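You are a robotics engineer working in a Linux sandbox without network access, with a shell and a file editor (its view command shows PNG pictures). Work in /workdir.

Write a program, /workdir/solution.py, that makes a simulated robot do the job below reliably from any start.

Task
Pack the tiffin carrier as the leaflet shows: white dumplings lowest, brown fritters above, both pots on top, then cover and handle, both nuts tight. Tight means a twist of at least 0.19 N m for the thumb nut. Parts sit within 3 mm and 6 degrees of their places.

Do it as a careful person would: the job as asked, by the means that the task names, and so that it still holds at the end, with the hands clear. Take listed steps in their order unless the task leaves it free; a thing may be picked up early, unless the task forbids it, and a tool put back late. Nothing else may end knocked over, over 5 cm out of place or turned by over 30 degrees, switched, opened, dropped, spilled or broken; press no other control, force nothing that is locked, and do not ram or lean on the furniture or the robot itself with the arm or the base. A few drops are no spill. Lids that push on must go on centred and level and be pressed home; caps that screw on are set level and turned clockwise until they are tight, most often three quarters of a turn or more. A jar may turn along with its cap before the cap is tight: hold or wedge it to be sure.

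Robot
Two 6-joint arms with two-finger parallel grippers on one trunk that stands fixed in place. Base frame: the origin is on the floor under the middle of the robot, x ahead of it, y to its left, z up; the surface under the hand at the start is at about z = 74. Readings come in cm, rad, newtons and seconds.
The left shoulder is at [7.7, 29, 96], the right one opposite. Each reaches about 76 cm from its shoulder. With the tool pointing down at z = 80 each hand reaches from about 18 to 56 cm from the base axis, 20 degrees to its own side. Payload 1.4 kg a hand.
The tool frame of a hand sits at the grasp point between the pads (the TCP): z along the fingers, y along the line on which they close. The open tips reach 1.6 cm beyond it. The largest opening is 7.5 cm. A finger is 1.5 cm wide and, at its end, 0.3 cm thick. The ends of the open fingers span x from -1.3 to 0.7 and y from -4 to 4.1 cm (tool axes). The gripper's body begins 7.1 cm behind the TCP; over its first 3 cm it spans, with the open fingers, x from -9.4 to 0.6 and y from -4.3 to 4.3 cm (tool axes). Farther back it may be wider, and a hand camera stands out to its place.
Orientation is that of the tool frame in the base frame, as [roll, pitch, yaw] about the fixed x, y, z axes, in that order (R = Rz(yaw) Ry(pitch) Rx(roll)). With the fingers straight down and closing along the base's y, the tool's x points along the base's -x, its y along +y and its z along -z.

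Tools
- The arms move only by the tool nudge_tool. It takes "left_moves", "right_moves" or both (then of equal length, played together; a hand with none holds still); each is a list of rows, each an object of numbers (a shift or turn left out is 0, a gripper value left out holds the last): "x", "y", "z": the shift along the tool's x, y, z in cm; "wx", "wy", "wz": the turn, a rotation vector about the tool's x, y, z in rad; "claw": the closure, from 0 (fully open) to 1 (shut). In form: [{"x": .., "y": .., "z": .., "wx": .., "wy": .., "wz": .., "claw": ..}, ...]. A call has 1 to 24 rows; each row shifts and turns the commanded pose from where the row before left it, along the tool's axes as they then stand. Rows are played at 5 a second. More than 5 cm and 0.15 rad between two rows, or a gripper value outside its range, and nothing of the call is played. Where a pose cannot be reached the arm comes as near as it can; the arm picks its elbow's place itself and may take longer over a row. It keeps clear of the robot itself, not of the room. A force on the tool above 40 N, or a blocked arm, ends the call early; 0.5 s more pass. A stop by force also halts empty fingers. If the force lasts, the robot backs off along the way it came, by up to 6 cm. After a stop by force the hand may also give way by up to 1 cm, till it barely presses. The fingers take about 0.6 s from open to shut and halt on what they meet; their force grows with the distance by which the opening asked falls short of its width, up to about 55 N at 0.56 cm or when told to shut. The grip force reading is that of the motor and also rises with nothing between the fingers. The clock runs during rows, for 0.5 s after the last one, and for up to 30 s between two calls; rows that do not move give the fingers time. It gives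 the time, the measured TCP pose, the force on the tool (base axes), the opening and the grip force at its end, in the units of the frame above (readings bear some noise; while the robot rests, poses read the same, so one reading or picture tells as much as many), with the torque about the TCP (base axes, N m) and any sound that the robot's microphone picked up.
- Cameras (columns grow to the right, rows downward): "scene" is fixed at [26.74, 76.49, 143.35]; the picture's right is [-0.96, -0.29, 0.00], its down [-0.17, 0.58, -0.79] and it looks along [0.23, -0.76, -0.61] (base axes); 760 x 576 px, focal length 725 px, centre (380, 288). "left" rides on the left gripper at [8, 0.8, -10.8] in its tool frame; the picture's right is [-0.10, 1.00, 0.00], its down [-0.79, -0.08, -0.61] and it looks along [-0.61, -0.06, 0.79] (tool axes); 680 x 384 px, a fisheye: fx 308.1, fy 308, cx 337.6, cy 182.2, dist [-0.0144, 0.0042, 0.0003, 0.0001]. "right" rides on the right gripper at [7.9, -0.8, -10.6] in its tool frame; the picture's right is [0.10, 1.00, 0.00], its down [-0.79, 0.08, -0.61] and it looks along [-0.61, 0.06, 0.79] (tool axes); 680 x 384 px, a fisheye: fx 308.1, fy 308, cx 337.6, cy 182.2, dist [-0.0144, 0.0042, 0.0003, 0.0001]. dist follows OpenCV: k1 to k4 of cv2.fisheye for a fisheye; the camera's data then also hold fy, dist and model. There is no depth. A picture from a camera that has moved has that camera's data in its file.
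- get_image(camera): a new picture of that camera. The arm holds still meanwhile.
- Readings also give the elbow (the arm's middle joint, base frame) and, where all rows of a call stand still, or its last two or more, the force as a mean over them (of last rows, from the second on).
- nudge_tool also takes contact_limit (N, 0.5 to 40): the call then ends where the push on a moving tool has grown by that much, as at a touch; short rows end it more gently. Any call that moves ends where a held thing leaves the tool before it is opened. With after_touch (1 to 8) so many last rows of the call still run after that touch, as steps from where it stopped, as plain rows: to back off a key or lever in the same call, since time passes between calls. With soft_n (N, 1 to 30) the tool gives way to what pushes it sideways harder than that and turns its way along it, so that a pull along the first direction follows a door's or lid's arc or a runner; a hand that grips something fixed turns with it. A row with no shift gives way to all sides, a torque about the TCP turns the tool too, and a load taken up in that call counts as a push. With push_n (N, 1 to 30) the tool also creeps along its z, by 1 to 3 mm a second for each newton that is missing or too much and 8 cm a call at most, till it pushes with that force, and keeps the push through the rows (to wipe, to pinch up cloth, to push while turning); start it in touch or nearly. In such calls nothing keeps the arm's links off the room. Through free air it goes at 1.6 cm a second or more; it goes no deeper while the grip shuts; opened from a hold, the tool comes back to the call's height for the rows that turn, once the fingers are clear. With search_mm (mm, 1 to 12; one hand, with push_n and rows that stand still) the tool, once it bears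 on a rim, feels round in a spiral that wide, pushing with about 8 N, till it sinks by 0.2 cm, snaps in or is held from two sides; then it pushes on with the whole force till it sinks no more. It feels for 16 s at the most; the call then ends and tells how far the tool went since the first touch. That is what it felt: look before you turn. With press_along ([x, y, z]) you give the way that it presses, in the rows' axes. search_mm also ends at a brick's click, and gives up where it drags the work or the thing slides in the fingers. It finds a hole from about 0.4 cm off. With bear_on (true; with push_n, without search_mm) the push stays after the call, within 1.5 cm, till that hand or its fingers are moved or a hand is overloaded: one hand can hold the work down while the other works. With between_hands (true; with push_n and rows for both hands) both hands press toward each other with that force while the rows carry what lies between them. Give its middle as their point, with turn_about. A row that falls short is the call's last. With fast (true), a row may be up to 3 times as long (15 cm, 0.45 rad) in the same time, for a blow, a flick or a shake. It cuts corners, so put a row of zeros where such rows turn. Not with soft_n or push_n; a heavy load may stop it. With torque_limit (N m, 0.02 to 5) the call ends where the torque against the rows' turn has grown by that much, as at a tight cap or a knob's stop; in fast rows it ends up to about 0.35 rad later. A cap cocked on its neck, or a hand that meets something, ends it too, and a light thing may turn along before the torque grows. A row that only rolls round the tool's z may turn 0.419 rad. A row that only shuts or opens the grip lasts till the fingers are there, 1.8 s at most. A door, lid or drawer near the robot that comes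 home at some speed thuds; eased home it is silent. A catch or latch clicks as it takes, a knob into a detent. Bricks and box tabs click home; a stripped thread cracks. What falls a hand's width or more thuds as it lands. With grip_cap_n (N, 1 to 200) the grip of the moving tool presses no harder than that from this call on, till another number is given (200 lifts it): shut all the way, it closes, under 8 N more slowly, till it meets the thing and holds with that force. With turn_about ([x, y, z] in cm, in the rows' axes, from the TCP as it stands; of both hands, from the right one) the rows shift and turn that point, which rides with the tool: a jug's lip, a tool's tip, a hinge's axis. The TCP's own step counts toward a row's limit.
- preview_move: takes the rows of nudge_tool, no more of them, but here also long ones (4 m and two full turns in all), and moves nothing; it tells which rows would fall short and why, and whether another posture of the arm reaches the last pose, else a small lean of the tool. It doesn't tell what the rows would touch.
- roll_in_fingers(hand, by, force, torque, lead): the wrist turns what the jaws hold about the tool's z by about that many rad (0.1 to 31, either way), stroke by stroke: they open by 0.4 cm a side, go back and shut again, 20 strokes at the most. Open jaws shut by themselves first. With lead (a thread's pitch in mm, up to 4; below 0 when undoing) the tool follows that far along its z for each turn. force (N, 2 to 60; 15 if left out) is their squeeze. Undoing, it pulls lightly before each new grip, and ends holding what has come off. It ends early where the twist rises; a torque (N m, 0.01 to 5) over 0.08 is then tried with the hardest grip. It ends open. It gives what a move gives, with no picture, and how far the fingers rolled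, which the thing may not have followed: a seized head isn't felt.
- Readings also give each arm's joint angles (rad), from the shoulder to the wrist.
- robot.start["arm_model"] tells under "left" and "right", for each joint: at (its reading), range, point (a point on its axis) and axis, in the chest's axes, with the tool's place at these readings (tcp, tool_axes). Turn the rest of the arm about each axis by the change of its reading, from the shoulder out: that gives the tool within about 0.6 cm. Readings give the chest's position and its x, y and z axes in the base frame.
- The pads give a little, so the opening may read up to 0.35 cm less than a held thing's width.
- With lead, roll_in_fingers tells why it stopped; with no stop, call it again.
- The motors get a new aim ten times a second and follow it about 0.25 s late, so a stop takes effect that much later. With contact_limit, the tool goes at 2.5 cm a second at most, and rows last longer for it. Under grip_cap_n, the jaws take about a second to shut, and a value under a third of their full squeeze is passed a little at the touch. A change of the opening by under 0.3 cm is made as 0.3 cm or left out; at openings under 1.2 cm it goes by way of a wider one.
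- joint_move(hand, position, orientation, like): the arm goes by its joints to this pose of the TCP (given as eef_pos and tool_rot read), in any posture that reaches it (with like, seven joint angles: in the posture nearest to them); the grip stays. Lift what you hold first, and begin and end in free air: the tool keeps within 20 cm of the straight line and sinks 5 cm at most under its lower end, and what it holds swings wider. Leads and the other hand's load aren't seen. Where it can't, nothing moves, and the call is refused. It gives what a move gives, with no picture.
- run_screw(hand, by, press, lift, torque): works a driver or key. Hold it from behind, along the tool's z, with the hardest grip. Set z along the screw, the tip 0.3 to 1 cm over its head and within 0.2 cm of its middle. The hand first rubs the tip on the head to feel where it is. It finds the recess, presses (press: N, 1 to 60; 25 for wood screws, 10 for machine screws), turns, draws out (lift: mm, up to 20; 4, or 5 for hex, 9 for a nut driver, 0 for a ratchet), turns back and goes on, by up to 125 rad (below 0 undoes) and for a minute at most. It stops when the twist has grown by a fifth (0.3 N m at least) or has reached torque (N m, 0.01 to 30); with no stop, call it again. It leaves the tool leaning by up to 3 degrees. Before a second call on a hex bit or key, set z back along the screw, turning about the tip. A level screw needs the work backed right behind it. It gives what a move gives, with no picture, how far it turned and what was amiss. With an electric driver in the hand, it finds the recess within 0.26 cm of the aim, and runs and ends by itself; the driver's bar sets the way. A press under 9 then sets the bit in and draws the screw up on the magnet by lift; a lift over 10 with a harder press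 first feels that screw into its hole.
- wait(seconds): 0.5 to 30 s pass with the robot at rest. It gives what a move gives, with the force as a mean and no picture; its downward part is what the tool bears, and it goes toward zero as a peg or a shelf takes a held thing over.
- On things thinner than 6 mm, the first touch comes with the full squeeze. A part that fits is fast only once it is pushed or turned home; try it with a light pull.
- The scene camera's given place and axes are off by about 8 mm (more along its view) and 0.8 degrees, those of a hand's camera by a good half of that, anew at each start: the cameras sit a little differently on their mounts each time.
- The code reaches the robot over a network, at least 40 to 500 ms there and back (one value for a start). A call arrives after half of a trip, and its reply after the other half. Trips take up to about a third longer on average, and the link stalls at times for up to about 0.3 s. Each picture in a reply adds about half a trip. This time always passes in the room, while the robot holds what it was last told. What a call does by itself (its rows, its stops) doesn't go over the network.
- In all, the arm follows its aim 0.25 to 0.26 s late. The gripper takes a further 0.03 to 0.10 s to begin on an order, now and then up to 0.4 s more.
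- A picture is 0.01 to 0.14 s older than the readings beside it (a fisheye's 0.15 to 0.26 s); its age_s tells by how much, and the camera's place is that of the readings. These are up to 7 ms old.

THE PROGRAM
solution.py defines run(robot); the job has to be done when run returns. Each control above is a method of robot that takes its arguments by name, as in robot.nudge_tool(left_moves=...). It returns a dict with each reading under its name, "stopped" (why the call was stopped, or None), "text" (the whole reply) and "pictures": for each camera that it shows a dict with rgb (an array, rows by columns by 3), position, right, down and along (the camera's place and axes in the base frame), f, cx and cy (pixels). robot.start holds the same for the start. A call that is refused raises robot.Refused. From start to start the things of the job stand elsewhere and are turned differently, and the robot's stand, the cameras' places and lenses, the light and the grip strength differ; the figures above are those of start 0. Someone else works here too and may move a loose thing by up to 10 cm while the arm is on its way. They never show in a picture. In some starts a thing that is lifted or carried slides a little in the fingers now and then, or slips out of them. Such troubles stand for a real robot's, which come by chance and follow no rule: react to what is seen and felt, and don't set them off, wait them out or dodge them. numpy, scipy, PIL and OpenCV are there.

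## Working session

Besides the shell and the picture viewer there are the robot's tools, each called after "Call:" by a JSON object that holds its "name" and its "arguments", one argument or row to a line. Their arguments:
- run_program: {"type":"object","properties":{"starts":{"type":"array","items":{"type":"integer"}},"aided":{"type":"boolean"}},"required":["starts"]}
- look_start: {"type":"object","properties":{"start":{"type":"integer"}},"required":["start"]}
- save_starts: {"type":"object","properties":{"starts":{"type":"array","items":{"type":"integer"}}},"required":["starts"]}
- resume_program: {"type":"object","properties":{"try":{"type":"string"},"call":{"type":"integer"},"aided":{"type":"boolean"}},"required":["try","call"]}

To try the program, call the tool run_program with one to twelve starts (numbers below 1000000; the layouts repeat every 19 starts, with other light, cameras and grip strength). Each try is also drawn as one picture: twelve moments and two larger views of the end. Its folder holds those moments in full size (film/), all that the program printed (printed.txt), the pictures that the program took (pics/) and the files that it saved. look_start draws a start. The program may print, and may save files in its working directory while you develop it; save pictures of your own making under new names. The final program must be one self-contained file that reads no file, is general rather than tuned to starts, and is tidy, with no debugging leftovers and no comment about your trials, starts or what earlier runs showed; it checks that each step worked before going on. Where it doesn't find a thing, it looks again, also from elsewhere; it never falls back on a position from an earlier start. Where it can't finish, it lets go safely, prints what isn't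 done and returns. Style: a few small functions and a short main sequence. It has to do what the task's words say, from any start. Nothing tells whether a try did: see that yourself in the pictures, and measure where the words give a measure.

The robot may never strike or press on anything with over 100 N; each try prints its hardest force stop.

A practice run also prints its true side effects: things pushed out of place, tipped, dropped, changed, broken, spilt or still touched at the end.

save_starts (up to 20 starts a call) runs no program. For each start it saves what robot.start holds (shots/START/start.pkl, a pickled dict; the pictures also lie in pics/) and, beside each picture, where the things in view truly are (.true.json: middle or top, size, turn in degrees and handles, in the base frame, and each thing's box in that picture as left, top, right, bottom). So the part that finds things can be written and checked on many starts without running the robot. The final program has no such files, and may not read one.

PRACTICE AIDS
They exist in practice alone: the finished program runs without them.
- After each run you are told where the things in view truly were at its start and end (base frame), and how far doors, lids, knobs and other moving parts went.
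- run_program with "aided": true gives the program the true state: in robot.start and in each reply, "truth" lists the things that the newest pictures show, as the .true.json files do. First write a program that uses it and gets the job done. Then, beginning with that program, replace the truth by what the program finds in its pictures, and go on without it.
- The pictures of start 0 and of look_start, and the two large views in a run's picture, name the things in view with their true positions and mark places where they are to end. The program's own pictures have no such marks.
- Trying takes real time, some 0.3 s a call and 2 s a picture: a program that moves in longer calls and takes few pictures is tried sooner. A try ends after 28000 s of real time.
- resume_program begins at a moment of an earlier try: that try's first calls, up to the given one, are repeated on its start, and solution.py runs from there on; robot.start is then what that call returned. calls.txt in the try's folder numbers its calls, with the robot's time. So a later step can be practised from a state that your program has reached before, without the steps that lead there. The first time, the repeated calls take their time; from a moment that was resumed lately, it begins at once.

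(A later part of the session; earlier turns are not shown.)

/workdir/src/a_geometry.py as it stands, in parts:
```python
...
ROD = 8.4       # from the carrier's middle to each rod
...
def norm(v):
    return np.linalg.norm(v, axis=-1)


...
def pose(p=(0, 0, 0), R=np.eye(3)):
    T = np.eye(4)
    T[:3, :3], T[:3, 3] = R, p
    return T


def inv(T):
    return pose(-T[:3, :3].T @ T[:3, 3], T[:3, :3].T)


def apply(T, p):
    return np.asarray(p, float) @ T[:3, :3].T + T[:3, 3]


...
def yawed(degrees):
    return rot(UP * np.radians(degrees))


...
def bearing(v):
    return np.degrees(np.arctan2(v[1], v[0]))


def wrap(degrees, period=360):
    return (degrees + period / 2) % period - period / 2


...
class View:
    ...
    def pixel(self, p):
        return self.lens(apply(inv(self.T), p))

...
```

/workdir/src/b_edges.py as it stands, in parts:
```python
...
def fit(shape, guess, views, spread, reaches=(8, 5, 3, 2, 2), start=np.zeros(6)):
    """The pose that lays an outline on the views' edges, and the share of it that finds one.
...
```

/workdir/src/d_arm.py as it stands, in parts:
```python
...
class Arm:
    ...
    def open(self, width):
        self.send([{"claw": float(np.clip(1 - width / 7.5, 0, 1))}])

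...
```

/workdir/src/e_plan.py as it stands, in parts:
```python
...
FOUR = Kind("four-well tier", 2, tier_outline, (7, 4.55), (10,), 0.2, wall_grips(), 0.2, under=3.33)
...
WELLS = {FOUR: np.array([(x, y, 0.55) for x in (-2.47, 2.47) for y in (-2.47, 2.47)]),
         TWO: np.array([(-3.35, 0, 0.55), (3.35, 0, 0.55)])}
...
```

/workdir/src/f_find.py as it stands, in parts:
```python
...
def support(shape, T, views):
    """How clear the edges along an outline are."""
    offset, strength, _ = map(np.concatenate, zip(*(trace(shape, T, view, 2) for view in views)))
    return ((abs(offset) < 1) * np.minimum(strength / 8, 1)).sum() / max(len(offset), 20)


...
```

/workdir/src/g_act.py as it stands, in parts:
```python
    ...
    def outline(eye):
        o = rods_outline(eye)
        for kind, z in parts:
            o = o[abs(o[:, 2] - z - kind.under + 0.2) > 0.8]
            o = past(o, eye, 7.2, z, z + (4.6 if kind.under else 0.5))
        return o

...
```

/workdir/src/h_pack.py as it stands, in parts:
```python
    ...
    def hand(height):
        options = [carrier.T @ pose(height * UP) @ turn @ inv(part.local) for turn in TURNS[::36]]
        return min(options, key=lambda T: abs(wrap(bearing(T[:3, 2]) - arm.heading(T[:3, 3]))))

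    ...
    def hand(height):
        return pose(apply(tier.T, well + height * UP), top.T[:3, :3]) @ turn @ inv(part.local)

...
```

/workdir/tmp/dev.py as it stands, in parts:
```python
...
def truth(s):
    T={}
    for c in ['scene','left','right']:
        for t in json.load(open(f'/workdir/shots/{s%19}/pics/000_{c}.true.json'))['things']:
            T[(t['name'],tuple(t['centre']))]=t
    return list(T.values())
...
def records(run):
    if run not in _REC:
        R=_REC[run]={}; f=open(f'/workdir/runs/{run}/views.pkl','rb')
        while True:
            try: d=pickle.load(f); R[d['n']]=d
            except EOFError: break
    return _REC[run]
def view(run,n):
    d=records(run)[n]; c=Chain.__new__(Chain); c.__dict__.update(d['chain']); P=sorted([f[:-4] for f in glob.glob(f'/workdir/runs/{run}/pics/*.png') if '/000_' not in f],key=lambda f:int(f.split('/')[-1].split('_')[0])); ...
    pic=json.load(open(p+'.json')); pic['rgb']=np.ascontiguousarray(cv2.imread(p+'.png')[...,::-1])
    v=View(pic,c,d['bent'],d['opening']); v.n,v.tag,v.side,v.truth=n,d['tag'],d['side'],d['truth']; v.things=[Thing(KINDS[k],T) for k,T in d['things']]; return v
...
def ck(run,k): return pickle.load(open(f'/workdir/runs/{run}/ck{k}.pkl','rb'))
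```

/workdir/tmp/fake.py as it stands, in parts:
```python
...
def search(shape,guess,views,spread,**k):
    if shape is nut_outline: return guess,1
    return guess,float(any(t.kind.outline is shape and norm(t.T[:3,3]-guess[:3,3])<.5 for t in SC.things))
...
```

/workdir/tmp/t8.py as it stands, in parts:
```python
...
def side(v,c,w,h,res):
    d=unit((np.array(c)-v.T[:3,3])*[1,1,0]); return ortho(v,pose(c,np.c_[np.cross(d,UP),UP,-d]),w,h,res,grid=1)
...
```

View /workdir/tmp/sheet.png

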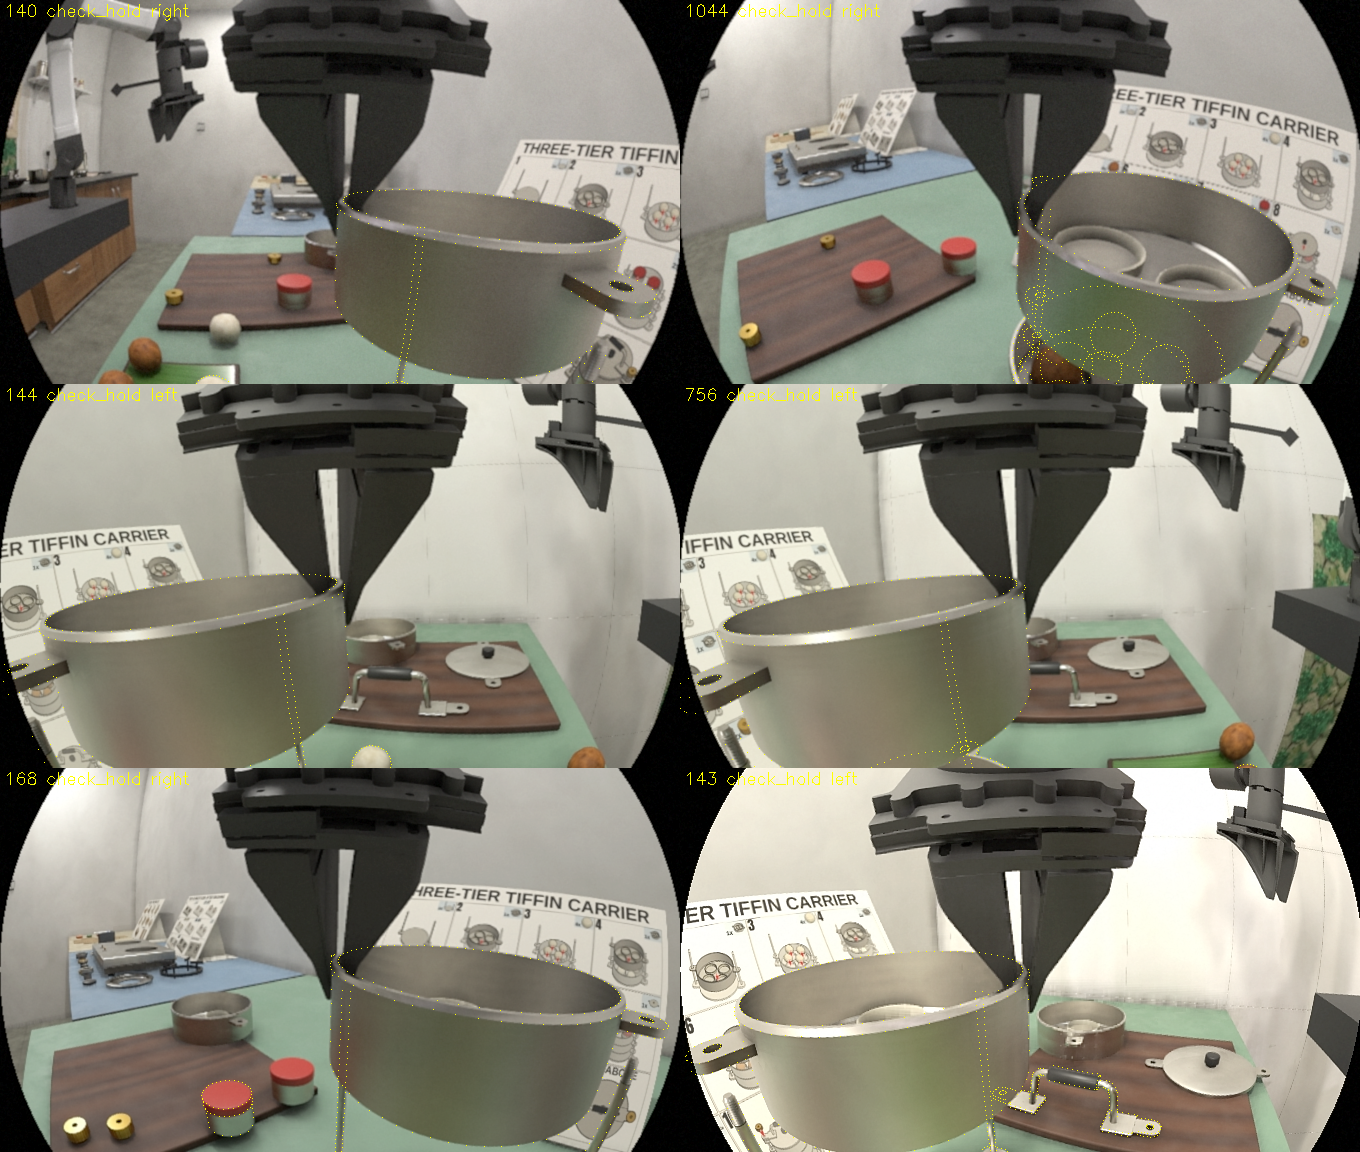

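```bash
cd /workdir && cat > tmp/t49.py <<'EOF'
exec(open('/workdir/tmp/dev.py').read())
def ends_of(kind):
    def ends(eye):
        o = kind.outline(eye)
        return o[norm(o[:, :2]) > 7.3]
    return ends
def spin(kind,T,views,span,stepd=2):
    ends=ends_of(kind); out=[]
    for a in np.arange(-span,span+.1,stepd):
        U=fit(ends,T@pose(R=yawed(a)),views,[.04,.04,.04,.2,.2,1],(5,3,2))[0]; out.append((support(ends,U,views),a,U))
    return out
for s in (1,7,9,10,15,17,5,8,11,13,16):
    run=f'043_start{s}'; R=records(run); N=sorted(R); D=ck(run,1); C=[T for n,T,h in D['things'] if n=='carrier'][0]
    tc=[t for t in truth(s) if t['name'].startswith('tiff')][0]; dy=wrap(bearing(C[:3,0])-tc['yaw'],180); k=0
    for a in N:
        d=R[a]
        if d['tag'] not in('check_hold',) or d['opening']>1 or (s==16 and 260<a<740 or s==16 and a>800): continue
        v=view(run,a); tr=[t for t in d['truth'] if 'well' in t['name'] and norm(t['centre']-v.hand[:3,3])<9]
        if not tr: continue
        p=min([t for t in v.things if t.kind in WELLS],key=lambda t:norm(t.middle-v.hand[:3,3])); t0=time.time()
        T,sh=search(tier_outline,p.T,[v],[.3,.3,.3,4,4,5],tries=6)
        o=spin(FOUR,T,[v],16); err=lambda T:wrap(bearing(T[:3,0])-dy-tr[0]['yaw'],180)
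        b=max(o,key=lambda x:x[0]); r=max([x[0] for x in o if abs(err(x[2])-err(b[2]))>2.5])
        U,sh2=fit(tier_outline,b[2],[v],[.1,.1,.1,1,1,1],(3,2,2))
        T0=U@pose(R=yawed(-err(U))); px=v.pixel(apply(T0,[[ROD,0,3.72],[-ROD,0,3.72]])); e=apply(inv(T0),v.T[:3,3]); near=px[int(e[0]<0)]
        print(s,a,v.side[0],f'az {wrap(bearing(e),180):.0f} h {e[2]:.1f} r {norm(near-v.centre):.0f} {near.round()} err0 {err(T):.1f} -> {err(b[2]):.1f} {err(U):.1f} sup {b[0]:.2f} rival {r:.2f} share {sh:.2f} {sh2:.2f} {time.time()-t0:.1f}s')
EOF
python3 tmp/t49.py
```

```text
1 128 l az 89 h 10.4 r 290 [622. 122.] err0 4.8 -> -0.4 -0.2 sup 0.94 rival 0.52 share 0.83 0.96 0.1s
1 133 l az 89 h 10.4 r 290 [622. 121.] err0 4.7 -> -1.0 -0.3 sup 0.84 rival 0.39 share 0.77 0.91 0.1s
7 130 r az -38 h 6.9 r 288 [67. 83.] err0 0.2 -> -0.7 0.1 sup 0.85 rival 0.27 share 0.90 0.90 0.1s
7 136 r az -39 h 7.0 r 289 [66. 83.] err0 -0.3 -> 0.1 -0.2 sup 0.92 rival 0.41 share 0.94 0.94 0.1s
7 141 r az -38 h 7.0 r 288 [67. 83.] err0 0.2 -> 0.5 0.2 sup 0.79 rival 0.38 share 0.90 0.90 0.1s
9 129 r az -32 h 6.4 r 292 [58. 97.] err0 0.1 -> -0.6 0.1 sup 0.84 rival 0.30 share 0.86 0.84 0.1s
9 134 r az -32 h 6.4 r 292 [58. 97.] err0 0.2 -> 0.0 0.2 sup 0.82 rival 0.27 share 0.93 0.93 0.1s
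9 140 r az -32 h 6.5 r 292 [58. 97.] err0 0.2 -> 0.4 0.2 sup 0.77 rival 0.41 share 0.88 0.89 0.1s
9 495 l az -64 h 8.7 r 306 [ 34. 140.] err0 -5.3 -> -0.4 0.4 sup 0.83 rival 0.30 share 0.74 0.93 0.1s
9 580 l az -66 h 8.5 r 313 [ 28. 141.] err0 0.4 -> 1.1 0.5 sup 0.83 rival 0.28 share 0.90 0.90 0.1s
9 587 l az -67 h 8.6 r 313 [ 27. 142.] err0 -0.1 -> 0.6 -0.0 sup 0.93 rival 0.35 share 0.88 0.88 0.1s
9 605 r az -70 h 9.1 r 309 [ 39. 104.] err0 0.6 -> 0.3 0.6 sup 0.96 rival 0.38 share 0.96 0.96 0.1s
9 612 r az -70 h 9.1 r 309 [ 38. 106.] err0 0.2 -> -0.5 0.1 sup 0.90 rival 0.42 share 0.92 0.91 0.1s
9 617 r az -71 h 9.1 r 309 [ 39. 106.] err0 -0.1 -> -0.8 -0.1 sup 0.91 rival 0.43 share 0.89 0.89 0.1s
9 1033 r az -71 h 9.3 r 307 [42. 99.] err0 -5.2 -> -0.3 0.3 sup 0.85 rival 0.37 share 0.76 0.90 0.1s
9 1039 r az -71 h 9.4 r 306 [ 43. 100.] err0 -5.2 -> 1.2 0.4 sup 0.81 rival 0.38 share 0.76 0.90 0.1s
9 1044 r az -71 h 9.4 r 306 [ 43. 100.] err0 -5.0 -> 0.6 0.4 sup 0.89 rival 0.41 share 0.77 0.90 0.1s
9 1061 r az -71 h 9.3 r 306 [ 43. 101.] err0 -5.1 -> 1.1 0.4 sup 0.89 rival 0.47 share 0.78 0.90 0.1s
9 1075 r az -71 h 9.3 r 306 [ 42. 102.] err0 -5.1 -> 0.4 0.1 sup 0.90 rival 0.41 share 0.78 0.92 0.1s
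9 1093 r az -72 h 9.3 r 306 [ 42. 102.] err0 -5.7 -> -0.0 -0.2 sup 0.86 rival 0.41 share 0.75 0.90 0.1s
10 131 l az -63 h 11.5 r 289 [ 57. 113.] err0 -7.8 -> 1.9 1.8 sup 0.89 rival 0.29 share 0.48 0.69 0.1s
10 138 l az -62 h 11.2 r 289 [ 56. 117.] err0 -0.2 -> 0.2 -0.1 sup 0.93 rival 0.32 share 0.92 0.92 0.1s
10 155 r az -73 h 7.0 r 309 [ 33. 130.] err0 -0.1 -> -1.3 -0.2 sup 0.89 rival 0.87 share 0.98 0.98 0.1s
10 163 r az -74 h 7.0 r 308 [ 33. 132.] err0 -0.4 -> -1.6 -0.6 sup 0.90 rival 0.49 share 0.94 0.94 0.1s
10 168 r az -73 h 7.0 r 309 [ 33. 132.] err0 0.2 -> -1.0 -0.0 sup 0.96 rival 0.84 share 0.96 0.96 0.1s
10 403 l az -87 h 6.7 r 286 [ 51. 169.] err0 -0.6 -> -0.0 -0.5 sup 0.80 rival 0.65 share 0.96 0.95 0.1s
10 411 l az -87 h 6.8 r 287 [ 51. 169.] err0 -0.6 -> 0.2 -0.4 sup 0.92 rival 0.72 share 0.90 0.91 0.1s
10 432 r az -88 h 7.1 r 296 [ 46. 132.] err0 -0.3 -> 0.2 -0.2 sup 0.88 rival 0.37 share 0.91 0.90 0.1s
10 439 r az -88 h 7.1 r 296 [ 46. 132.] err0 0.1 -> -0.1 0.1 sup 0.68 rival 0.57 share 0.88 0.88 0.1s
10 444 r az -87 h 7.1 r 296 [ 46. 132.] err0 0.3 -> -0.8 0.1 sup 0.73 rival 0.52 share 0.86 0.86 0.1s
15 125 l az 44 h 6.2 r 326 [653.  99.] err0 -0.7 -> 0.6 -0.6 sup 0.78 rival 0.38 share 0.89 0.88 0.1s
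15 133 l az 42 h 6.4 r 325 [649.  89.] err0 -10.2 -> -0.1 -0.7 sup 0.97 rival 0.41 share 0.84 0.89 0.1s
15 137 l az 42 h 6.4 r 326 [649.  89.] err0 -10.6 -> 0.5 -0.6 sup 0.99 rival 0.44 share 0.88 0.93 0.1s
15 240 l az 76 h 6.3 r 322 [655. 126.] err0 -0.8 -> 0.7 -0.4 sup 0.82 rival 0.70 share 0.88 0.88 0.1s
15 248 l az 76 h 6.3 r 322 [655. 128.] err0 -0.9 -> -0.6 -0.8 sup 0.89 rival 0.50 share 0.89 0.88 0.1s
15 253 l az 75 h 6.3 r 322 [655. 129.] err0 -1.4 -> -1.0 -1.2 sup 0.94 rival 0.90 share 0.95 0.95 0.1s
17 124 l az 36 h 7.1 r 297 [620.  90.] err0 -7.0 -> -1.6 -1.5 sup 0.84 rival 0.27 share 0.78 0.90 0.1s
17 133 l az 36 h 7.1 r 297 [620.  90.] err0 -7.9 -> -0.3 -1.0 sup 0.93 rival 0.36 share 0.77 0.92 0.1s
17 139 l az 37 h 7.1 r 298 [621.  90.] err0 -6.5 -> 0.2 -0.8 sup 0.88 rival 0.46 share 0.80 0.90 0.1s
17 156 l az 36 h 7.0 r 297 [621.  92.] err0 -8.5 -> -1.2 -1.3 sup 0.83 rival 0.40 share 0.80 0.89 0.1s
17 166 l az 37 h 7.1 r 298 [621.  92.] err0 -8.1 -> -0.7 -0.7 sup 0.83 rival 0.39 share 0.80 0.92 0.1s
17 267 l az 32 h 6.2 r 287 [616. 112.] err0 -0.5 -> -0.6 -0.5 sup 0.95 rival 0.38 share 0.96 0.95 0.1s
17 275 l az 32 h 6.3 r 286 [615. 111.] err0 -0.9 -> -1.0 -1.0 sup 0.91 rival 0.33 share 0.90 0.90 0.1s
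17 281 l az 32 h 6.3 r 287 [616. 112.] err0 -0.5 -> -0.6 -0.5 sup 0.94 rival 0.37 share 0.89 0.89 0.1s
5 127 l az 4 h 10.4 r 141 [262.  63.] err0 -0.9 -> -0.9 -0.9 sup 0.88 rival 0.20 share 0.80 0.80 0.1s
5 133 l az 5 h 10.5 r 139 [265.  64.] err0 -0.2 -> -0.2 -0.2 sup 0.64 rival 0.20 share 0.77 0.78 0.1s
5 149 r az 86 h 7.2 r 288 [626. 168.] err0 -0.9 -> -0.7 -0.8 sup 0.91 rival 0.38 share 0.91 0.91 0.1s
5 156 r az 85 h 7.2 r 289 [626. 168.] err0 -1.5 -> -1.3 -1.4 sup 0.75 rival 0.37 share 0.88 0.87 0.1s
5 162 r az 86 h 7.2 r 288 [625. 168.] err0 -0.9 -> -0.7 -0.9 sup 0.83 rival 0.42 share 0.89 0.89 0.1s
5 330 l az 47 h 6.0 r 334 [664. 111.] err0 -2.0 -> -1.7 -1.9 sup 0.71 rival 0.44 share 0.92 0.93 0.1s
5 339 l az 47 h 6.0 r 334 [664. 111.] err0 -1.2 -> 0.1 -1.0 sup 0.72 rival 0.63 share 0.97 0.97 0.1s
5 345 l az 47 h 6.0 r 334 [664. 110.] err0 -1.3 -> -1.0 -1.3 sup 0.75 rival 0.55 share 0.92 0.92 0.1s
5 358 l az 47 h 6.0 r 334 [664. 110.] err0 -1.4 -> -1.1 -1.4 sup 0.72 rival 0.34 share 0.97 0.98 0.1s
5 439 l az 43 h 5.9 r 329 [658. 107.] err0 -1.0 -> -0.7 -1.0 sup 0.82 rival 0.53 share 0.94 0.94 0.1s
5 449 l az 40 h 6.3 r 327 [652.  93.] err0 -11.4 -> -1.1 -1.5 sup 1.00 rival 0.31 share 0.90 0.94 0.1s
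5 455 l az 41 h 6.3 r 328 [653.  93.] err0 -11.0 -> 0.1 -0.9 sup 1.00 rival 0.38 share 0.89 0.93 0.1s
8 134 l az -67 h 10.2 r 307 [ 38. 114.] err0 -2.1 -> -2.1 -2.0 sup 0.90 rival 0.30 share 0.72 0.76 0.2s
8 141 l az -68 h 10.7 r 307 [ 39. 111.] err0 -0.2 -> -0.9 -0.3 sup 0.91 rival 0.32 share 0.86 0.86 0.1s
8 158 r az -76 h 6.0 r 319 [ 22. 139.] err0 0.9 -> 0.5 0.7 sup 0.72 rival 0.62 share 0.91 0.91 0.1s
8 165 r az -77 h 6.0 r 318 [ 22. 141.] err0 0.2 -> -1.3 -0.2 sup 0.94 rival 0.80 share 0.91 0.93 0.1s
8 172 r az -77 h 6.0 r 318 [ 22. 140.] err0 0.7 -> -2.2 -0.1 sup 0.94 rival 0.82 share 0.93 0.94 0.1s
11 133 l az 12 h 10.6 r 117 [274.  85.] err0 -0.1 -> -0.0 -0.1 sup 0.68 rival 0.13 share 0.77 0.77 0.1s
11 138 l az 12 h 10.7 r 116 [274.  85.] err0 0.1 -> 0.2 0.1 sup 0.66 rival 0.17 share 0.82 0.81 0.1s
11 156 r az -82 h 5.7 r 23 [315. 186.] err0 0.7 -> -0.2 0.1 sup 0.68 rival 0.50 share 0.91 0.92 0.1s
11 163 r az -82 h 5.7 r 23 [315. 186.] err0 -0.5 -> 1.0 0.4 sup 0.52 rival 0.42 share 0.88 0.88 0.1s
11 167 r az -82 h 5.7 r 23 [315. 186.] err0 -0.3 -> 1.0 0.3 sup 0.61 rival 0.61 share 0.88 0.90 0.1s
11 344 l az 2 h 6.1 r 146 [201. 131.] err0 0.4 -> 0.6 0.4 sup 0.64 rival 0.13 share 0.89 0.89 0.1s
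11 349 l az 2 h 6.1 r 144 [203. 131.] err0 0.7 -> 0.5 0.7 sup 0.59 rival 0.13 share 0.82 0.81 0.1s
11 370 r az -87 h 5.8 r 18 [320. 188.] err0 0.3 -> -0.3 0.1 sup 0.94 rival 0.52 share 0.93 0.95 0.1s
11 377 r az -87 h 5.8 r 18 [321. 189.] err0 -0.3 -> -1.9 -1.0 sup 0.69 rival 0.69 share 0.86 0.86 0.1s
11 383 r az -87 h 5.8 r 18 [321. 189.] err0 -0.4 -> -1.5 -0.8 sup 0.74 rival 0.72 share 0.89 0.88 0.1s
13 130 l az 53 h 7.3 r 320 [647. 102.] err0 0.0 -> 1.2 0.2 sup 0.89 rival 0.39 share 0.96 0.95 0.1s
13 138 l az 53 h 7.3 r 320 [647. 103.] err0 -0.1 -> -0.9 -0.1 sup 0.98 rival 0.43 share 0.94 0.93 0.1s
13 143 l az 52 h 7.3 r 320 [647. 102.] err0 -0.5 -> -1.4 -0.6 sup 0.98 rival 0.39 share 0.93 0.92 0.1s
16 132 l az 47 h 6.1 r 335 [662.  99.] err0 -0.5 -> 0.8 -0.3 sup 0.72 rival 0.38 share 0.94 0.92 0.1s
16 140 l az 46 h 6.1 r 335 [662.  99.] err0 -0.9 -> 0.4 -0.7 sup 0.75 rival 0.43 share 0.93 0.94 0.1s
16 144 l az 46 h 6.1 r 334 [661.  99.] err0 -0.9 -> 0.4 -0.7 sup 0.75 rival 0.38 share 0.96 0.96 0.1s
16 156 l az 47 h 6.1 r 335 [662.  99.] err0 -0.5 -> 0.8 -0.3 sup 0.72 rival 0.32 share 0.95 0.95 0.1s
16 238 l az 43 h 6.1 r 331 [657.  96.] err0 -0.4 -> 0.9 -0.2 sup 0.72 rival 0.31 share 0.91 0.91 0.1s
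16 246 l az 42 h 6.1 r 330 [656.  94.] err0 -1.0 -> -1.7 -1.1 sup 0.80 rival 0.33 share 0.93 0.93 0.1s
16 251 l az 42 h 6.1 r 330 [656.  95.] err0 -0.9 -> 0.4 -0.7 sup 0.85 rival 0.36 share 0.94 0.94 0.1s
16 741 l az 37 h 6.1 r 327 [650.  87.] err0 -0.4 -> 0.2 -0.3 sup 0.89 rival 0.26 share 0.91 0.90 0.1s
16 749 l az 37 h 6.1 r 327 [650.  87.] err0 -0.4 -> 0.7 -0.3 sup 1.00 rival 0.32 share 0.91 0.91 0.1s
16 756 l az 37 h 6.1 r 326 [649.  86.] err0 -0.6 -> -0.2 -0.6 sup 1.00 rival 0.32 share 0.92 0.92 0.1s
16 768 l az 36 h 6.1 r 326 [649.  86.] err0 -0.9 -> -0.3 -0.8 sup 0.85 rival 0.32 share 0.92 0.92 0.1s
```

```bash
cd /workdir; ls; wc -l src/*.py; cat tmp/mk.sh; cat src/a_geometry.py src/b_edges.py
```

```text
old
pics
runs
shots
solution.py
src
start0
tmp
  245 src/a_geometry.py
  175 src/b_edges.py
  116 src/c_calib.py
  141 src/d_arm.py
  251 src/e_plan.py
  162 src/f_find.py
  344 src/g_act.py
  151 src/h_pack.py
  145 src/i_nuts.py
   63 src/m_main.py
   71 src/z_exp.py
 1864 total
#!/bin/bash
cd /workdir; cat src/[a-y]_*.py src/z_exp.py ${1:+tmp/$1.py} > solution.py; python3 -m py_compile solution.py; rm -rf __pycache__; python3 -m pyflakes solution.py 2>/dev/null | head
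"""Packs the three-tier tiffin carrier. Lengths are in cm, in the robot's base frame."""
from functools import reduce

import cv2
import numpy as np
from scipy.spatial import cKDTree
from scipy.spatial.transform import Rotation

UP = np.array([0.0, 0.0, 1.0])
ROD = 8.4       # from the carrier's middle to each rod


# ---------------------------------------------------------------- geometry

def rot(v):
    return cv2.Rodrigues(np.asarray(v, float))[0]


def rotvec(R):
    return Rotation.from_matrix(R).as_rotvec()


def norm(v):
    return np.linalg.norm(v, axis=-1)


def unit(v):
    return np.asarray(v, float) / (norm(v)[..., None] + 1e-12)


def pose(p=(0, 0, 0), R=np.eye(3)):
    T = np.eye(4)
    T[:3, :3], T[:3, 3] = R, p
    return T


def inv(T):
    return pose(-T[:3, :3].T @ T[:3, 3], T[:3, :3].T)


def apply(T, p):
    return np.asarray(p, float) @ T[:3, :3].T + T[:3, 3]


def step(x):
    """The pose that a shift and a rotation vector stand for."""
    return pose(x[:3], rot(x[3:]))


def twist(T):
    return np.r_[T[:3, 3], rotvec(T[:3, :3])]


def moved(T, shift):
    return pose(shift) @ T


def squared_up(M):
    u, _, vt = np.linalg.svd(M)
    return u @ vt


def yawed(degrees):
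    return rot(UP * np.radians(degrees))


def toward(degrees):
    return yawed(degrees)[:, 0]


def bearing(v):
    return np.degrees(np.arctan2(v[1], v[0]))


def wrap(degrees, period=360):
    return (degrees + period / 2) % period - period / 2


def tilt(T):
    return np.degrees(np.arccos(np.clip(T[2, 2], -1, 1)))


def aim(heading, lean, roll=0.0):
    """Tool axes: the fingers lean from straight down toward a heading and are then rolled."""
    return yawed(heading) @ rot([0, -np.radians(lean), 0]) @ np.diag([-1.0, 1, -1]) @ yawed(roll)


class Chain:
    """An arm's kinematics, with the errors that lie between its motors and its hand."""

    JOINTS = [0, 1, 3, 4, 5, 6]
    FLEX = np.radians([0.04, 0.04, 0.04, 0.4, 0.4, 0.4])    # per N m
    PLAY = np.radians(0.1)
    STIFFNESS = np.array([80, 80, 80, 10, 10, 10.0])        # of the motors, N m per rad
    STRETCHED = np.radians(30)                              # the least bend of the elbow
    TIP = np.array([0.03, 0.05, -0.2])                      # the pads' middle in the tool frame

    def __init__(self, start, side):
        model = start["arm_model"][side]
        chest = pose(start["chest position"], squared_up(np.array(start["chest axes"]).T))
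        self.at = np.array(model["at"])[self.JOINTS]
        self.limits = np.array(model["range"])[self.JOINTS]
        self.points = apply(chest, np.array(model["point"])[self.JOINTS])
        self.axes = unit(np.array(model["axis"])[self.JOINTS] @ chest[:3, :3].T)
        self.home = chest @ pose(model["tcp"], squared_up(np.array(model["tool_axes"]).T))
        self.base = self.points[0]
        self.camera = inv(read_pose(start, side)) @ camera_pose(start["pictures"][side])
        self.errors = np.zeros(15)      # joint offsets, shift of the base, camera mount
        self.level = np.eye(4)          # sets the arm's own frame upright on the table
        self.white = np.full(3, 200.0)  # the colour of paper in its camera
        self.mass, self.centre = 0.0, np.zeros(3)   # of the load: kg, and its place in the tool frame

    def links(self, q):
        """The tool's pose, and a point on each joint's axis and its direction."""
        R, t, points, axes = np.eye(3), np.zeros(3), [], []
        for p, a, angle in zip(self.points, self.axes, q - self.at):
            points.append(R @ p + t)
            axes.append(R @ a)
            R = R @ rot(a * angle)
            t = points[-1] - R @ p
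        return pose(t, R) @ self.home, np.array(points), np.array(axes)

    def fk(self, q):
        return self.links(q)[0]

    def ik(self, T, q=None):
        """The motor angles at which the tool reads T, or None."""
        if q is None:
            swing = np.radians(bearing(T[:3, 3] - self.base)) * self.axes[0][2]
            q = np.array([swing, 0.7, 1.2, 0.5, 1.57, 0.0])
        weight = np.array([1, 1, 1, 20, 20, 20.0])
        for _ in range(30):
            now, points, axes = self.links(q)
            miss = weight * np.r_[T[:3, 3] - now[:3, 3], rotvec(T[:3, :3] @ now[:3, :3].T)]
            if np.abs(miss).max() < 0.003:
                return q
            J = np.c_[np.cross(axes, now[:3, 3] - points), axes].T * weight[:, None]
            change = np.linalg.solve(J.T @ J + 0.05 * np.eye(6), J.T @ miss)
            q = np.clip(q + change / max(1, np.abs(change).max() / 0.5), *self.limits.T)
        return None

    @staticmethod
    def torque(links, mass, place, last=5):
        """The torque of a weight on each joint."""
        return -0.0981 * mass * (np.cross(place - links[1], UP) * links[2]).sum(1) * (np.arange(6) <= last)

    def sag(self, q):
        """How far the arm's weight and its load bend each joint beyond its motor."""
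        T, points, _ = links = self.links(q)
        weights = [(1.2, points[1:3].mean(0), 1), (1.0, points[2:4].mean(0), 2), (0.5, points[4], 3),
                   (0.9, apply(T, [-4, 0, -12])), (self.mass, apply(T, self.centre))]
        torque = sum(self.torque(links, *weight) for weight in weights)
        return self.FLEX * torque + self.PLAY * np.tanh(torque / 0.02)

    def droop(self, q, mass=None):
        """How far the load, or another mass in its place, turns each motor from its command."""
        links = self.links(q)
        return self.torque(links, self.mass if mass is None else mass, apply(links[0], self.centre)) / self.STIFFNESS

    def flange(self, bent):
        return self.level @ moved(self.fk(bent + self.errors[:6]), self.errors[6:9])

    def hand(self, bent):
        """The true pose of the grasp point at these link angles."""
        return self.flange(bent) @ pose(Chain.TIP)

    def eye(self, bent):
        """The true pose of the hand's camera, and how it follows the joints and the errors."""
        T, points, axes = self.links(bent + self.errors[:6])
        T = T @ self.camera @ step(self.errors[9:])
        R = T[:3, :3]
        joints = np.c_[np.cross(axes, T[:3, 3] - points) @ R, axes @ R].T
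        return self.level @ moved(T, self.errors[6:9]), np.c_[joints, np.r_[R.T, np.zeros((3, 3))], np.eye(6)]

    def motors(self, T, near=None):
        """The motor angles that bring the true grasp point to T, or None."""
        q = self.ik(moved(inv(self.level) @ T @ pose(-Chain.TIP), -self.errors[6:9]),
                    None if near is None else near + self.errors[:6])
        if q is None:
            return None
        q = q - self.errors[:6]
        q = q - self.sag(q)
        return q if q[2] > self.STRETCHED and np.all((q > self.limits[:, 0]) & (q < self.limits[:, 1])) else None


def read_pose(reply, side):
    return pose(reply[side + "_eef_pos"], Rotation.from_euler("xyz", reply[side + "_tool_rot"]).as_matrix())


def camera_pose(picture):
    return pose(picture["position"], squared_up(np.array([picture[k] for k in ("right", "down", "along")]).T))


class View:
    """A picture of a hand's fisheye camera, and where it was taken from."""

    def __init__(self, picture, chain, bent, opening):
        self.rgb, self.chain, self.bent, self.opening = picture["rgb"], chain, bent, opening
        self.f, self.centre, self.k = picture["f"], np.array([picture["cx"], picture["cy"]]), picture["dist"]
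        self.slack = np.zeros(6)
        self.update()
        self.mask = self.clear()
        lab = cv2.cvtColor(cv2.GaussianBlur(self.rgb.astype(np.float32) / 255, (0, 0), 0.6), cv2.COLOR_RGB2Lab)
        self.tones = np.dstack([lab[..., 0], 1.5 * cv2.GaussianBlur(lab[..., 1:], (0, 0), 0.6)])

    def update(self):
        self.T, self.jacobian = self.chain.eye(self.bent + self.slack)
        self.hand = self.chain.hand(self.bent + self.slack)

    def bend(self, angle):
        k, s = self.k, angle * angle
        return angle * (1 + s * (k[0] + s * (k[1] + s * (k[2] + s * k[3]))))

    def lens(self, p):
        r = np.hypot(p[..., 0], p[..., 1]) + 1e-9
        return self.centre + p[..., :2] * (self.f * self.bend(np.arctan2(r, p[..., 2])) / r)[..., None]

    def pixel(self, p):
        return self.lens(apply(inv(self.T), p))

    def ray(self, pixel):
        d = (np.asarray(pixel, float) - self.centre) / self.f
        r = norm(d) + 1e-9
        angle = r
        for _ in range(4):
            angle = angle + r - self.bend(angle)
        d = np.concatenate([d * (np.sin(angle) / r)[..., None], np.cos(angle)[..., None]], -1)
        return d @ self.T[:3, :3].T

    def on_level(self, pixel, z):
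        d = self.ray(pixel)
        return self.T[:3, 3] + d * ((z - self.T[2, 3]) / d[..., 2])[..., None]

    def clear(self):
        """Mask of the pixels that show the room, not the hand."""
        mask = np.zeros(self.rgb.shape[:2], np.uint8)
        cv2.circle(mask, tuple(self.centre.round().astype(int)), int(1.07 * self.f), 1, -1)
        y = self.opening / 2
        solids = [[(0.7, s * (y - 0.1), 1.7), (0.7, s * (y + 0.4), 1.7), (-0.6, s * (y - 0.1), 1.7),
                   (0.7, s * (y + 2.3), -3.6), (0.7, s * (y + 2.3), -8), (-8, s * (y - 0.1), -8)] for s in (1, -1)]
        solids.append([(x, y, z) for x in (0.7, -2) for y in (-4.6, 0, 4.6) for z in (-4.8, -12)])
        for solid in solids:
            corners = self.pixel(apply(self.hand, solid))
            cv2.fillConvexPoly(mask, cv2.convexHull(corners.round().astype(np.int32)), 0)
        return mask


# ---------------------------------------------------------------- outlines of the things
# An outline has one row a point: place, tangent, and the sign of its edge (0: either way).

def ring(r, z, at=(0, 0), n=48, arc=(0, 360), sign=0):
    a = np.radians(arc[0] + (np.arange(n) + 0.5) / n * (arc[1] - arc[0]))
    out = np.c_[np.cos(a), np.sin(a), 0 * a]
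    return np.c_[[*at, z] + r * out, np.cross(UP, out), np.full(n, sign)]


def stroke(a, b, n=4, sign=0):
    a, b = np.array(a, float), np.array(b, float)
    return np.c_[a + (np.arange(n)[:, None] + 0.5) / n * (b - a), np.tile(unit(b - a), (n, 1)), np.full(n, sign)]


def facing(outline, eye, slope=0.0):
    """The part of a level outline whose outer side, rising inward by a slope, is turned to the eye."""
    normal = np.cross(outline[:, 3:6], UP) + slope * UP
    return outline[(normal * unit(eye - outline[:, :3])).sum(1) > 0.05]


def flanks(a, b, r, eye, n=4, sign=0):
    """The two edges of a round bar."""
    lines = np.r_[stroke(a, b, n, sign), stroke(b, a, n, sign)]
    sight = np.cross(lines[:, 3:6], eye - lines[:, :3])
    slant = np.minimum(r / norm(sight), 1)[:, None]
    lines[:, :3] += r * (np.sqrt(1 - slant ** 2) * unit(sight) + slant * unit(np.cross(sight, lines[:, 3:6])))
    return lines


def both(outline):
    """An outline, and the same turned half round."""
    return np.r_[outline, outline * [-1, -1, 1, -1, -1, 1, 1]]


def past(outline, eye, r, low, high):
    """The part of an outline that a tube round the z axis does not hide."""
    p, d = outline[:, :3], eye - outline[:, :3]
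    a, b, c = (d[:, :2] ** 2).sum(1), (p[:, :2] * d[:, :2]).sum(1), (p[:, :2] ** 2).sum(1) - r * r
    root = np.sqrt(np.maximum(b * b - a * c, 0))
    t = np.array([-b - root, -b + root]) / a
    z = p[:, 2] + t * d[:, 2]
    return outline[~((root > 0) & (t > 0) & (t < 1) & (z > low) & (z < high)).any(0)]


def lugs(z, half=1.1, end=9.52, corner=1.0):
    x = end - corner
    return both(np.r_[stroke([7.2, -half, z], [x, -half, z]), stroke([x, half, z], [7.2, half, z]),
                      ring(corner, z, (x, corner - half), 4, (-90, 0)), ring(corner, z, (x, half - corner), 4, (0, 90)),
                      stroke([end, -0.4, z], [end, 0.4, z], 2)])


def eyelets(top, low, eye):
    return np.r_[lugs(top), facing(lugs(low), eye), both(ring(0.38, top, (ROD, 0), 12))]


def clipped(outline):
    """A disc's edge without the stretches where its lugs join it."""
    return outline[abs(outline[:, 1]) > 1.5]


def tier_outline(eye):
    return np.r_[ring(6.76, 4.55, n=72), facing(ring(7.08, 4.36, n=72), eye, 1), facing(ring(7, 0.05, n=72), eye),
                 flanks([0, 0, 0.4], [0, 0, 4.2], 6.99, eye, 6), past(eyelets(3.72, 3.33, eye), eye, 7.05, 0, 4.55)]


def rods_outline(eye, low=1.0):
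    return np.concatenate([flanks([x, 0, low], [x, 0, 16.7], 0.27, eye, int(34 - 2 * low)) for x in (ROD, -ROD)])


def carrier_outline(eye):
    return np.r_[clipped(ring(7.06, 0.6, n=72)), lugs(0.6, 1.27, 9.52, 0.8), rods_outline(eye)]


def cover_outline(eye):
    return np.r_[clipped(ring(7, 0.56, n=72)), facing(clipped(ring(7.03, 0.08, n=72)), eye), eyelets(0.4, 0, eye),
                 ring(1.035, 2.35, n=16), facing(ring(1.035, 1.28, n=16), eye), flanks([0, 0, 1.4], [0, 0, 2.2], 1.05, eye, 2)]


def handle_outline(eye):
    def feet(z):
        corners = [(6.8, 1.15), (6.8, 1.6), (3.6, 1.6), (3.6, -1.6), (6.8, -1.6), (6.8, -1.15)]
        return both(np.concatenate([stroke([*a, z], [*b, z], n) for a, b, n in zip(corners, corners[1:], (2, 5, 6, 5, 2))]))
    bow = [(4.57, 0.6), (4.38, 2.1), (4.19, 3.6), (3.93, 4.46), (3.1, 4.74)]
    bows = [flanks([s * a, 0, b], [s * c, 0, d], 0.38, eye, 3) for (a, b), (c, d) in zip(bow, bow[1:]) for s in (1, -1)]
    end = ring(0.74, 2.6 * np.sign(eye[0]), (4.77, 0), 12)[:, [2, 1, 0, 5, 4, 3, 6]]
    return np.concatenate([eyelets(0.46, 0, eye), feet(0.41), facing(feet(0), eye), *bows, end,
                           flanks([-2.6, 0, 4.77], [2.6, 0, 4.77], 0.775, eye, 10)])


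def drum(r, low, high, eye, n=32):
    ends = [ring(r, z, n=n) if open_to_view else facing(ring(r, z, n=n), eye)
            for z, open_to_view in ((high, eye[2] > high), (low, eye[2] < low))]
    return np.concatenate(ends + [flanks([0, 0, low], [0, 0, high], r, eye, 2)])


def pot_outline(eye):
    return np.r_[drum(2.44, 2.7, 3.57, eye), facing(ring(2.35, 0.1, n=16), eye), flanks([0, 0, 0.2], [0, 0, 2.4], 2.35, eye)]


def nut_outline(eye):
    hole = ring(0.27, 1.6 if eye[2] > 0 else 0, n=8)
    return np.r_[drum(1.29, 0.46, 1.6, eye), past(np.r_[drum(0.72, 0, 0.44, eye, 16), hole], eye, 1.29, 0.46, 1.6)]


def ball_outline(eye):
    sight = eye - [0, 0, 1.65]
    slant = 1.75 / norm(sight)
    R = Rotation.align_vectors([sight], [UP])[0].as_matrix()
    o = ring(1.75 * np.sqrt(1 - slant ** 2), 1.75 * slant, n=40)
    return np.c_[o[:, :3] @ R.T + [0, 0, 1.65], o[:, 3:6] @ R.T, o[:, 6]]


# ---------------------------------------------------------------- fitting outlines to edges

def sample(image, pixel):
    flat = pixel.reshape(-1, pixel.shape[-2], 2).astype(np.float32)
    return cv2.remap(image, flat, None, cv2.INTER_LINEAR).reshape(pixel.shape[:-1] + image.shape[2:])


def edges(view, points, tangents, signs, reach):
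    """For points of an outline: pixel, normal, offset of the best edge along it, and its strength.

    A sign of +1 asks for an edge that is brighter on the outline's left side, seen from the camera."""
    at = view.pixel(points)
    along = unit(view.pixel(points + 0.01 * tangents) - at)
    normal = np.c_[along[:, 1], -along[:, 0]]
    steps = np.arange(-reach - 1, reach + 1.01, 0.5)
    line = at[:, None] + steps[:, None] * normal[:, None]
    profile = sum(sample(view.tones, line + k * along[:, None]) for k in (-1, 0, 1)) / 3
    slope = profile[:, 2:] - profile[:, :-2]
    power = np.where(signs[:, None] == 0, norm(slope), np.maximum(0, slope[..., 0] * signs[:, None]))
    middle, offsets = power[:, 1:-1], steps[2:-2]
    peaks = (middle >= power[:, :-2]) & (middle >= power[:, 2:])
    best = (peaks * np.sqrt(middle) * np.exp(-(offsets / reach) ** 2)).argmax(1)
    a, b, c = (power[np.arange(len(at)), best + k] for k in (0, 1, 2))
    offset = offsets[best] + 0.5 * np.clip((a - c) / (2 * (a - 2 * b + c) - 1e-6), -0.5, 0.5)
    return at, normal, offset, b * peaks[np.arange(len(at)), best]


def trace(shape, T, view, reach):
    """Offsets of the edges near an outline at T, their strengths, and how they follow the pose."""
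    o = shape(apply(inv(T), view.T[:3, 3]))
    points = apply(T, o[:, :3])
    at, normal, offset, strength = edges(view, points, o[:, 3:6] @ T[:3, :3].T, o[:, 6], reach)
    slope = np.stack([((view.pixel(points + 1e-3 * e) - at) * normal).sum(1) / 1e-3 for e in T[:3, :3].T], 1)
    shown = sample(view.mask, at[None])[0] == 1
    return offset[shown], strength[shown], np.c_[slope, np.cross(o[:, :3], slope)][shown]


def fit(shape, guess, views, spread, reaches=(8, 5, 3, 2, 2), start=np.zeros(6)):
    """The pose that lays an outline on the views' edges, and the share of it that finds one.

    The spread tells how far it may lie from the guess: along its axes in cm, then about them in degrees."""
    spread = np.r_[spread[:3], np.radians(spread[3:])]
    T, prior = guess @ step(start * spread), spread ** -2.0
    for reach in reaches:
        offset, strength, J = map(np.concatenate, zip(*(trace(shape, T, view, reach) for view in views)))
        x, away = np.zeros(6), twist(inv(guess) @ T)
        for _ in range(6):
            weight = np.clip(strength / 4 - 0.3, 0, 1) / (1 + ((offset - J @ x) / (0.3 * reach)) ** 2) * 4 / reach ** 2
            x = np.linalg.solve(J.T @ (J * weight[:, None]) + np.diag(prior), J.T @ (weight * offset) - prior * away)
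        T = T @ step(x)
    return T, ((abs(offset - J @ x) < 1) & (strength > 2.5)).sum() / max(len(offset), 20)


def search(shape, guess, views, spread, enough=0.75, tries=16):
    """The best of fits from several starts."""
    found = []
    for start in np.r_[np.zeros((1, 6)), np.random.default_rng(0).normal(size=(tries - 1, 6))]:
        found.append(fit(shape, guess, views, spread, (12, 8, 5, 3, 2, 2), start))
        if found[-1][1] > enough:
            break
    return max(found, key=lambda f: f[1])
```

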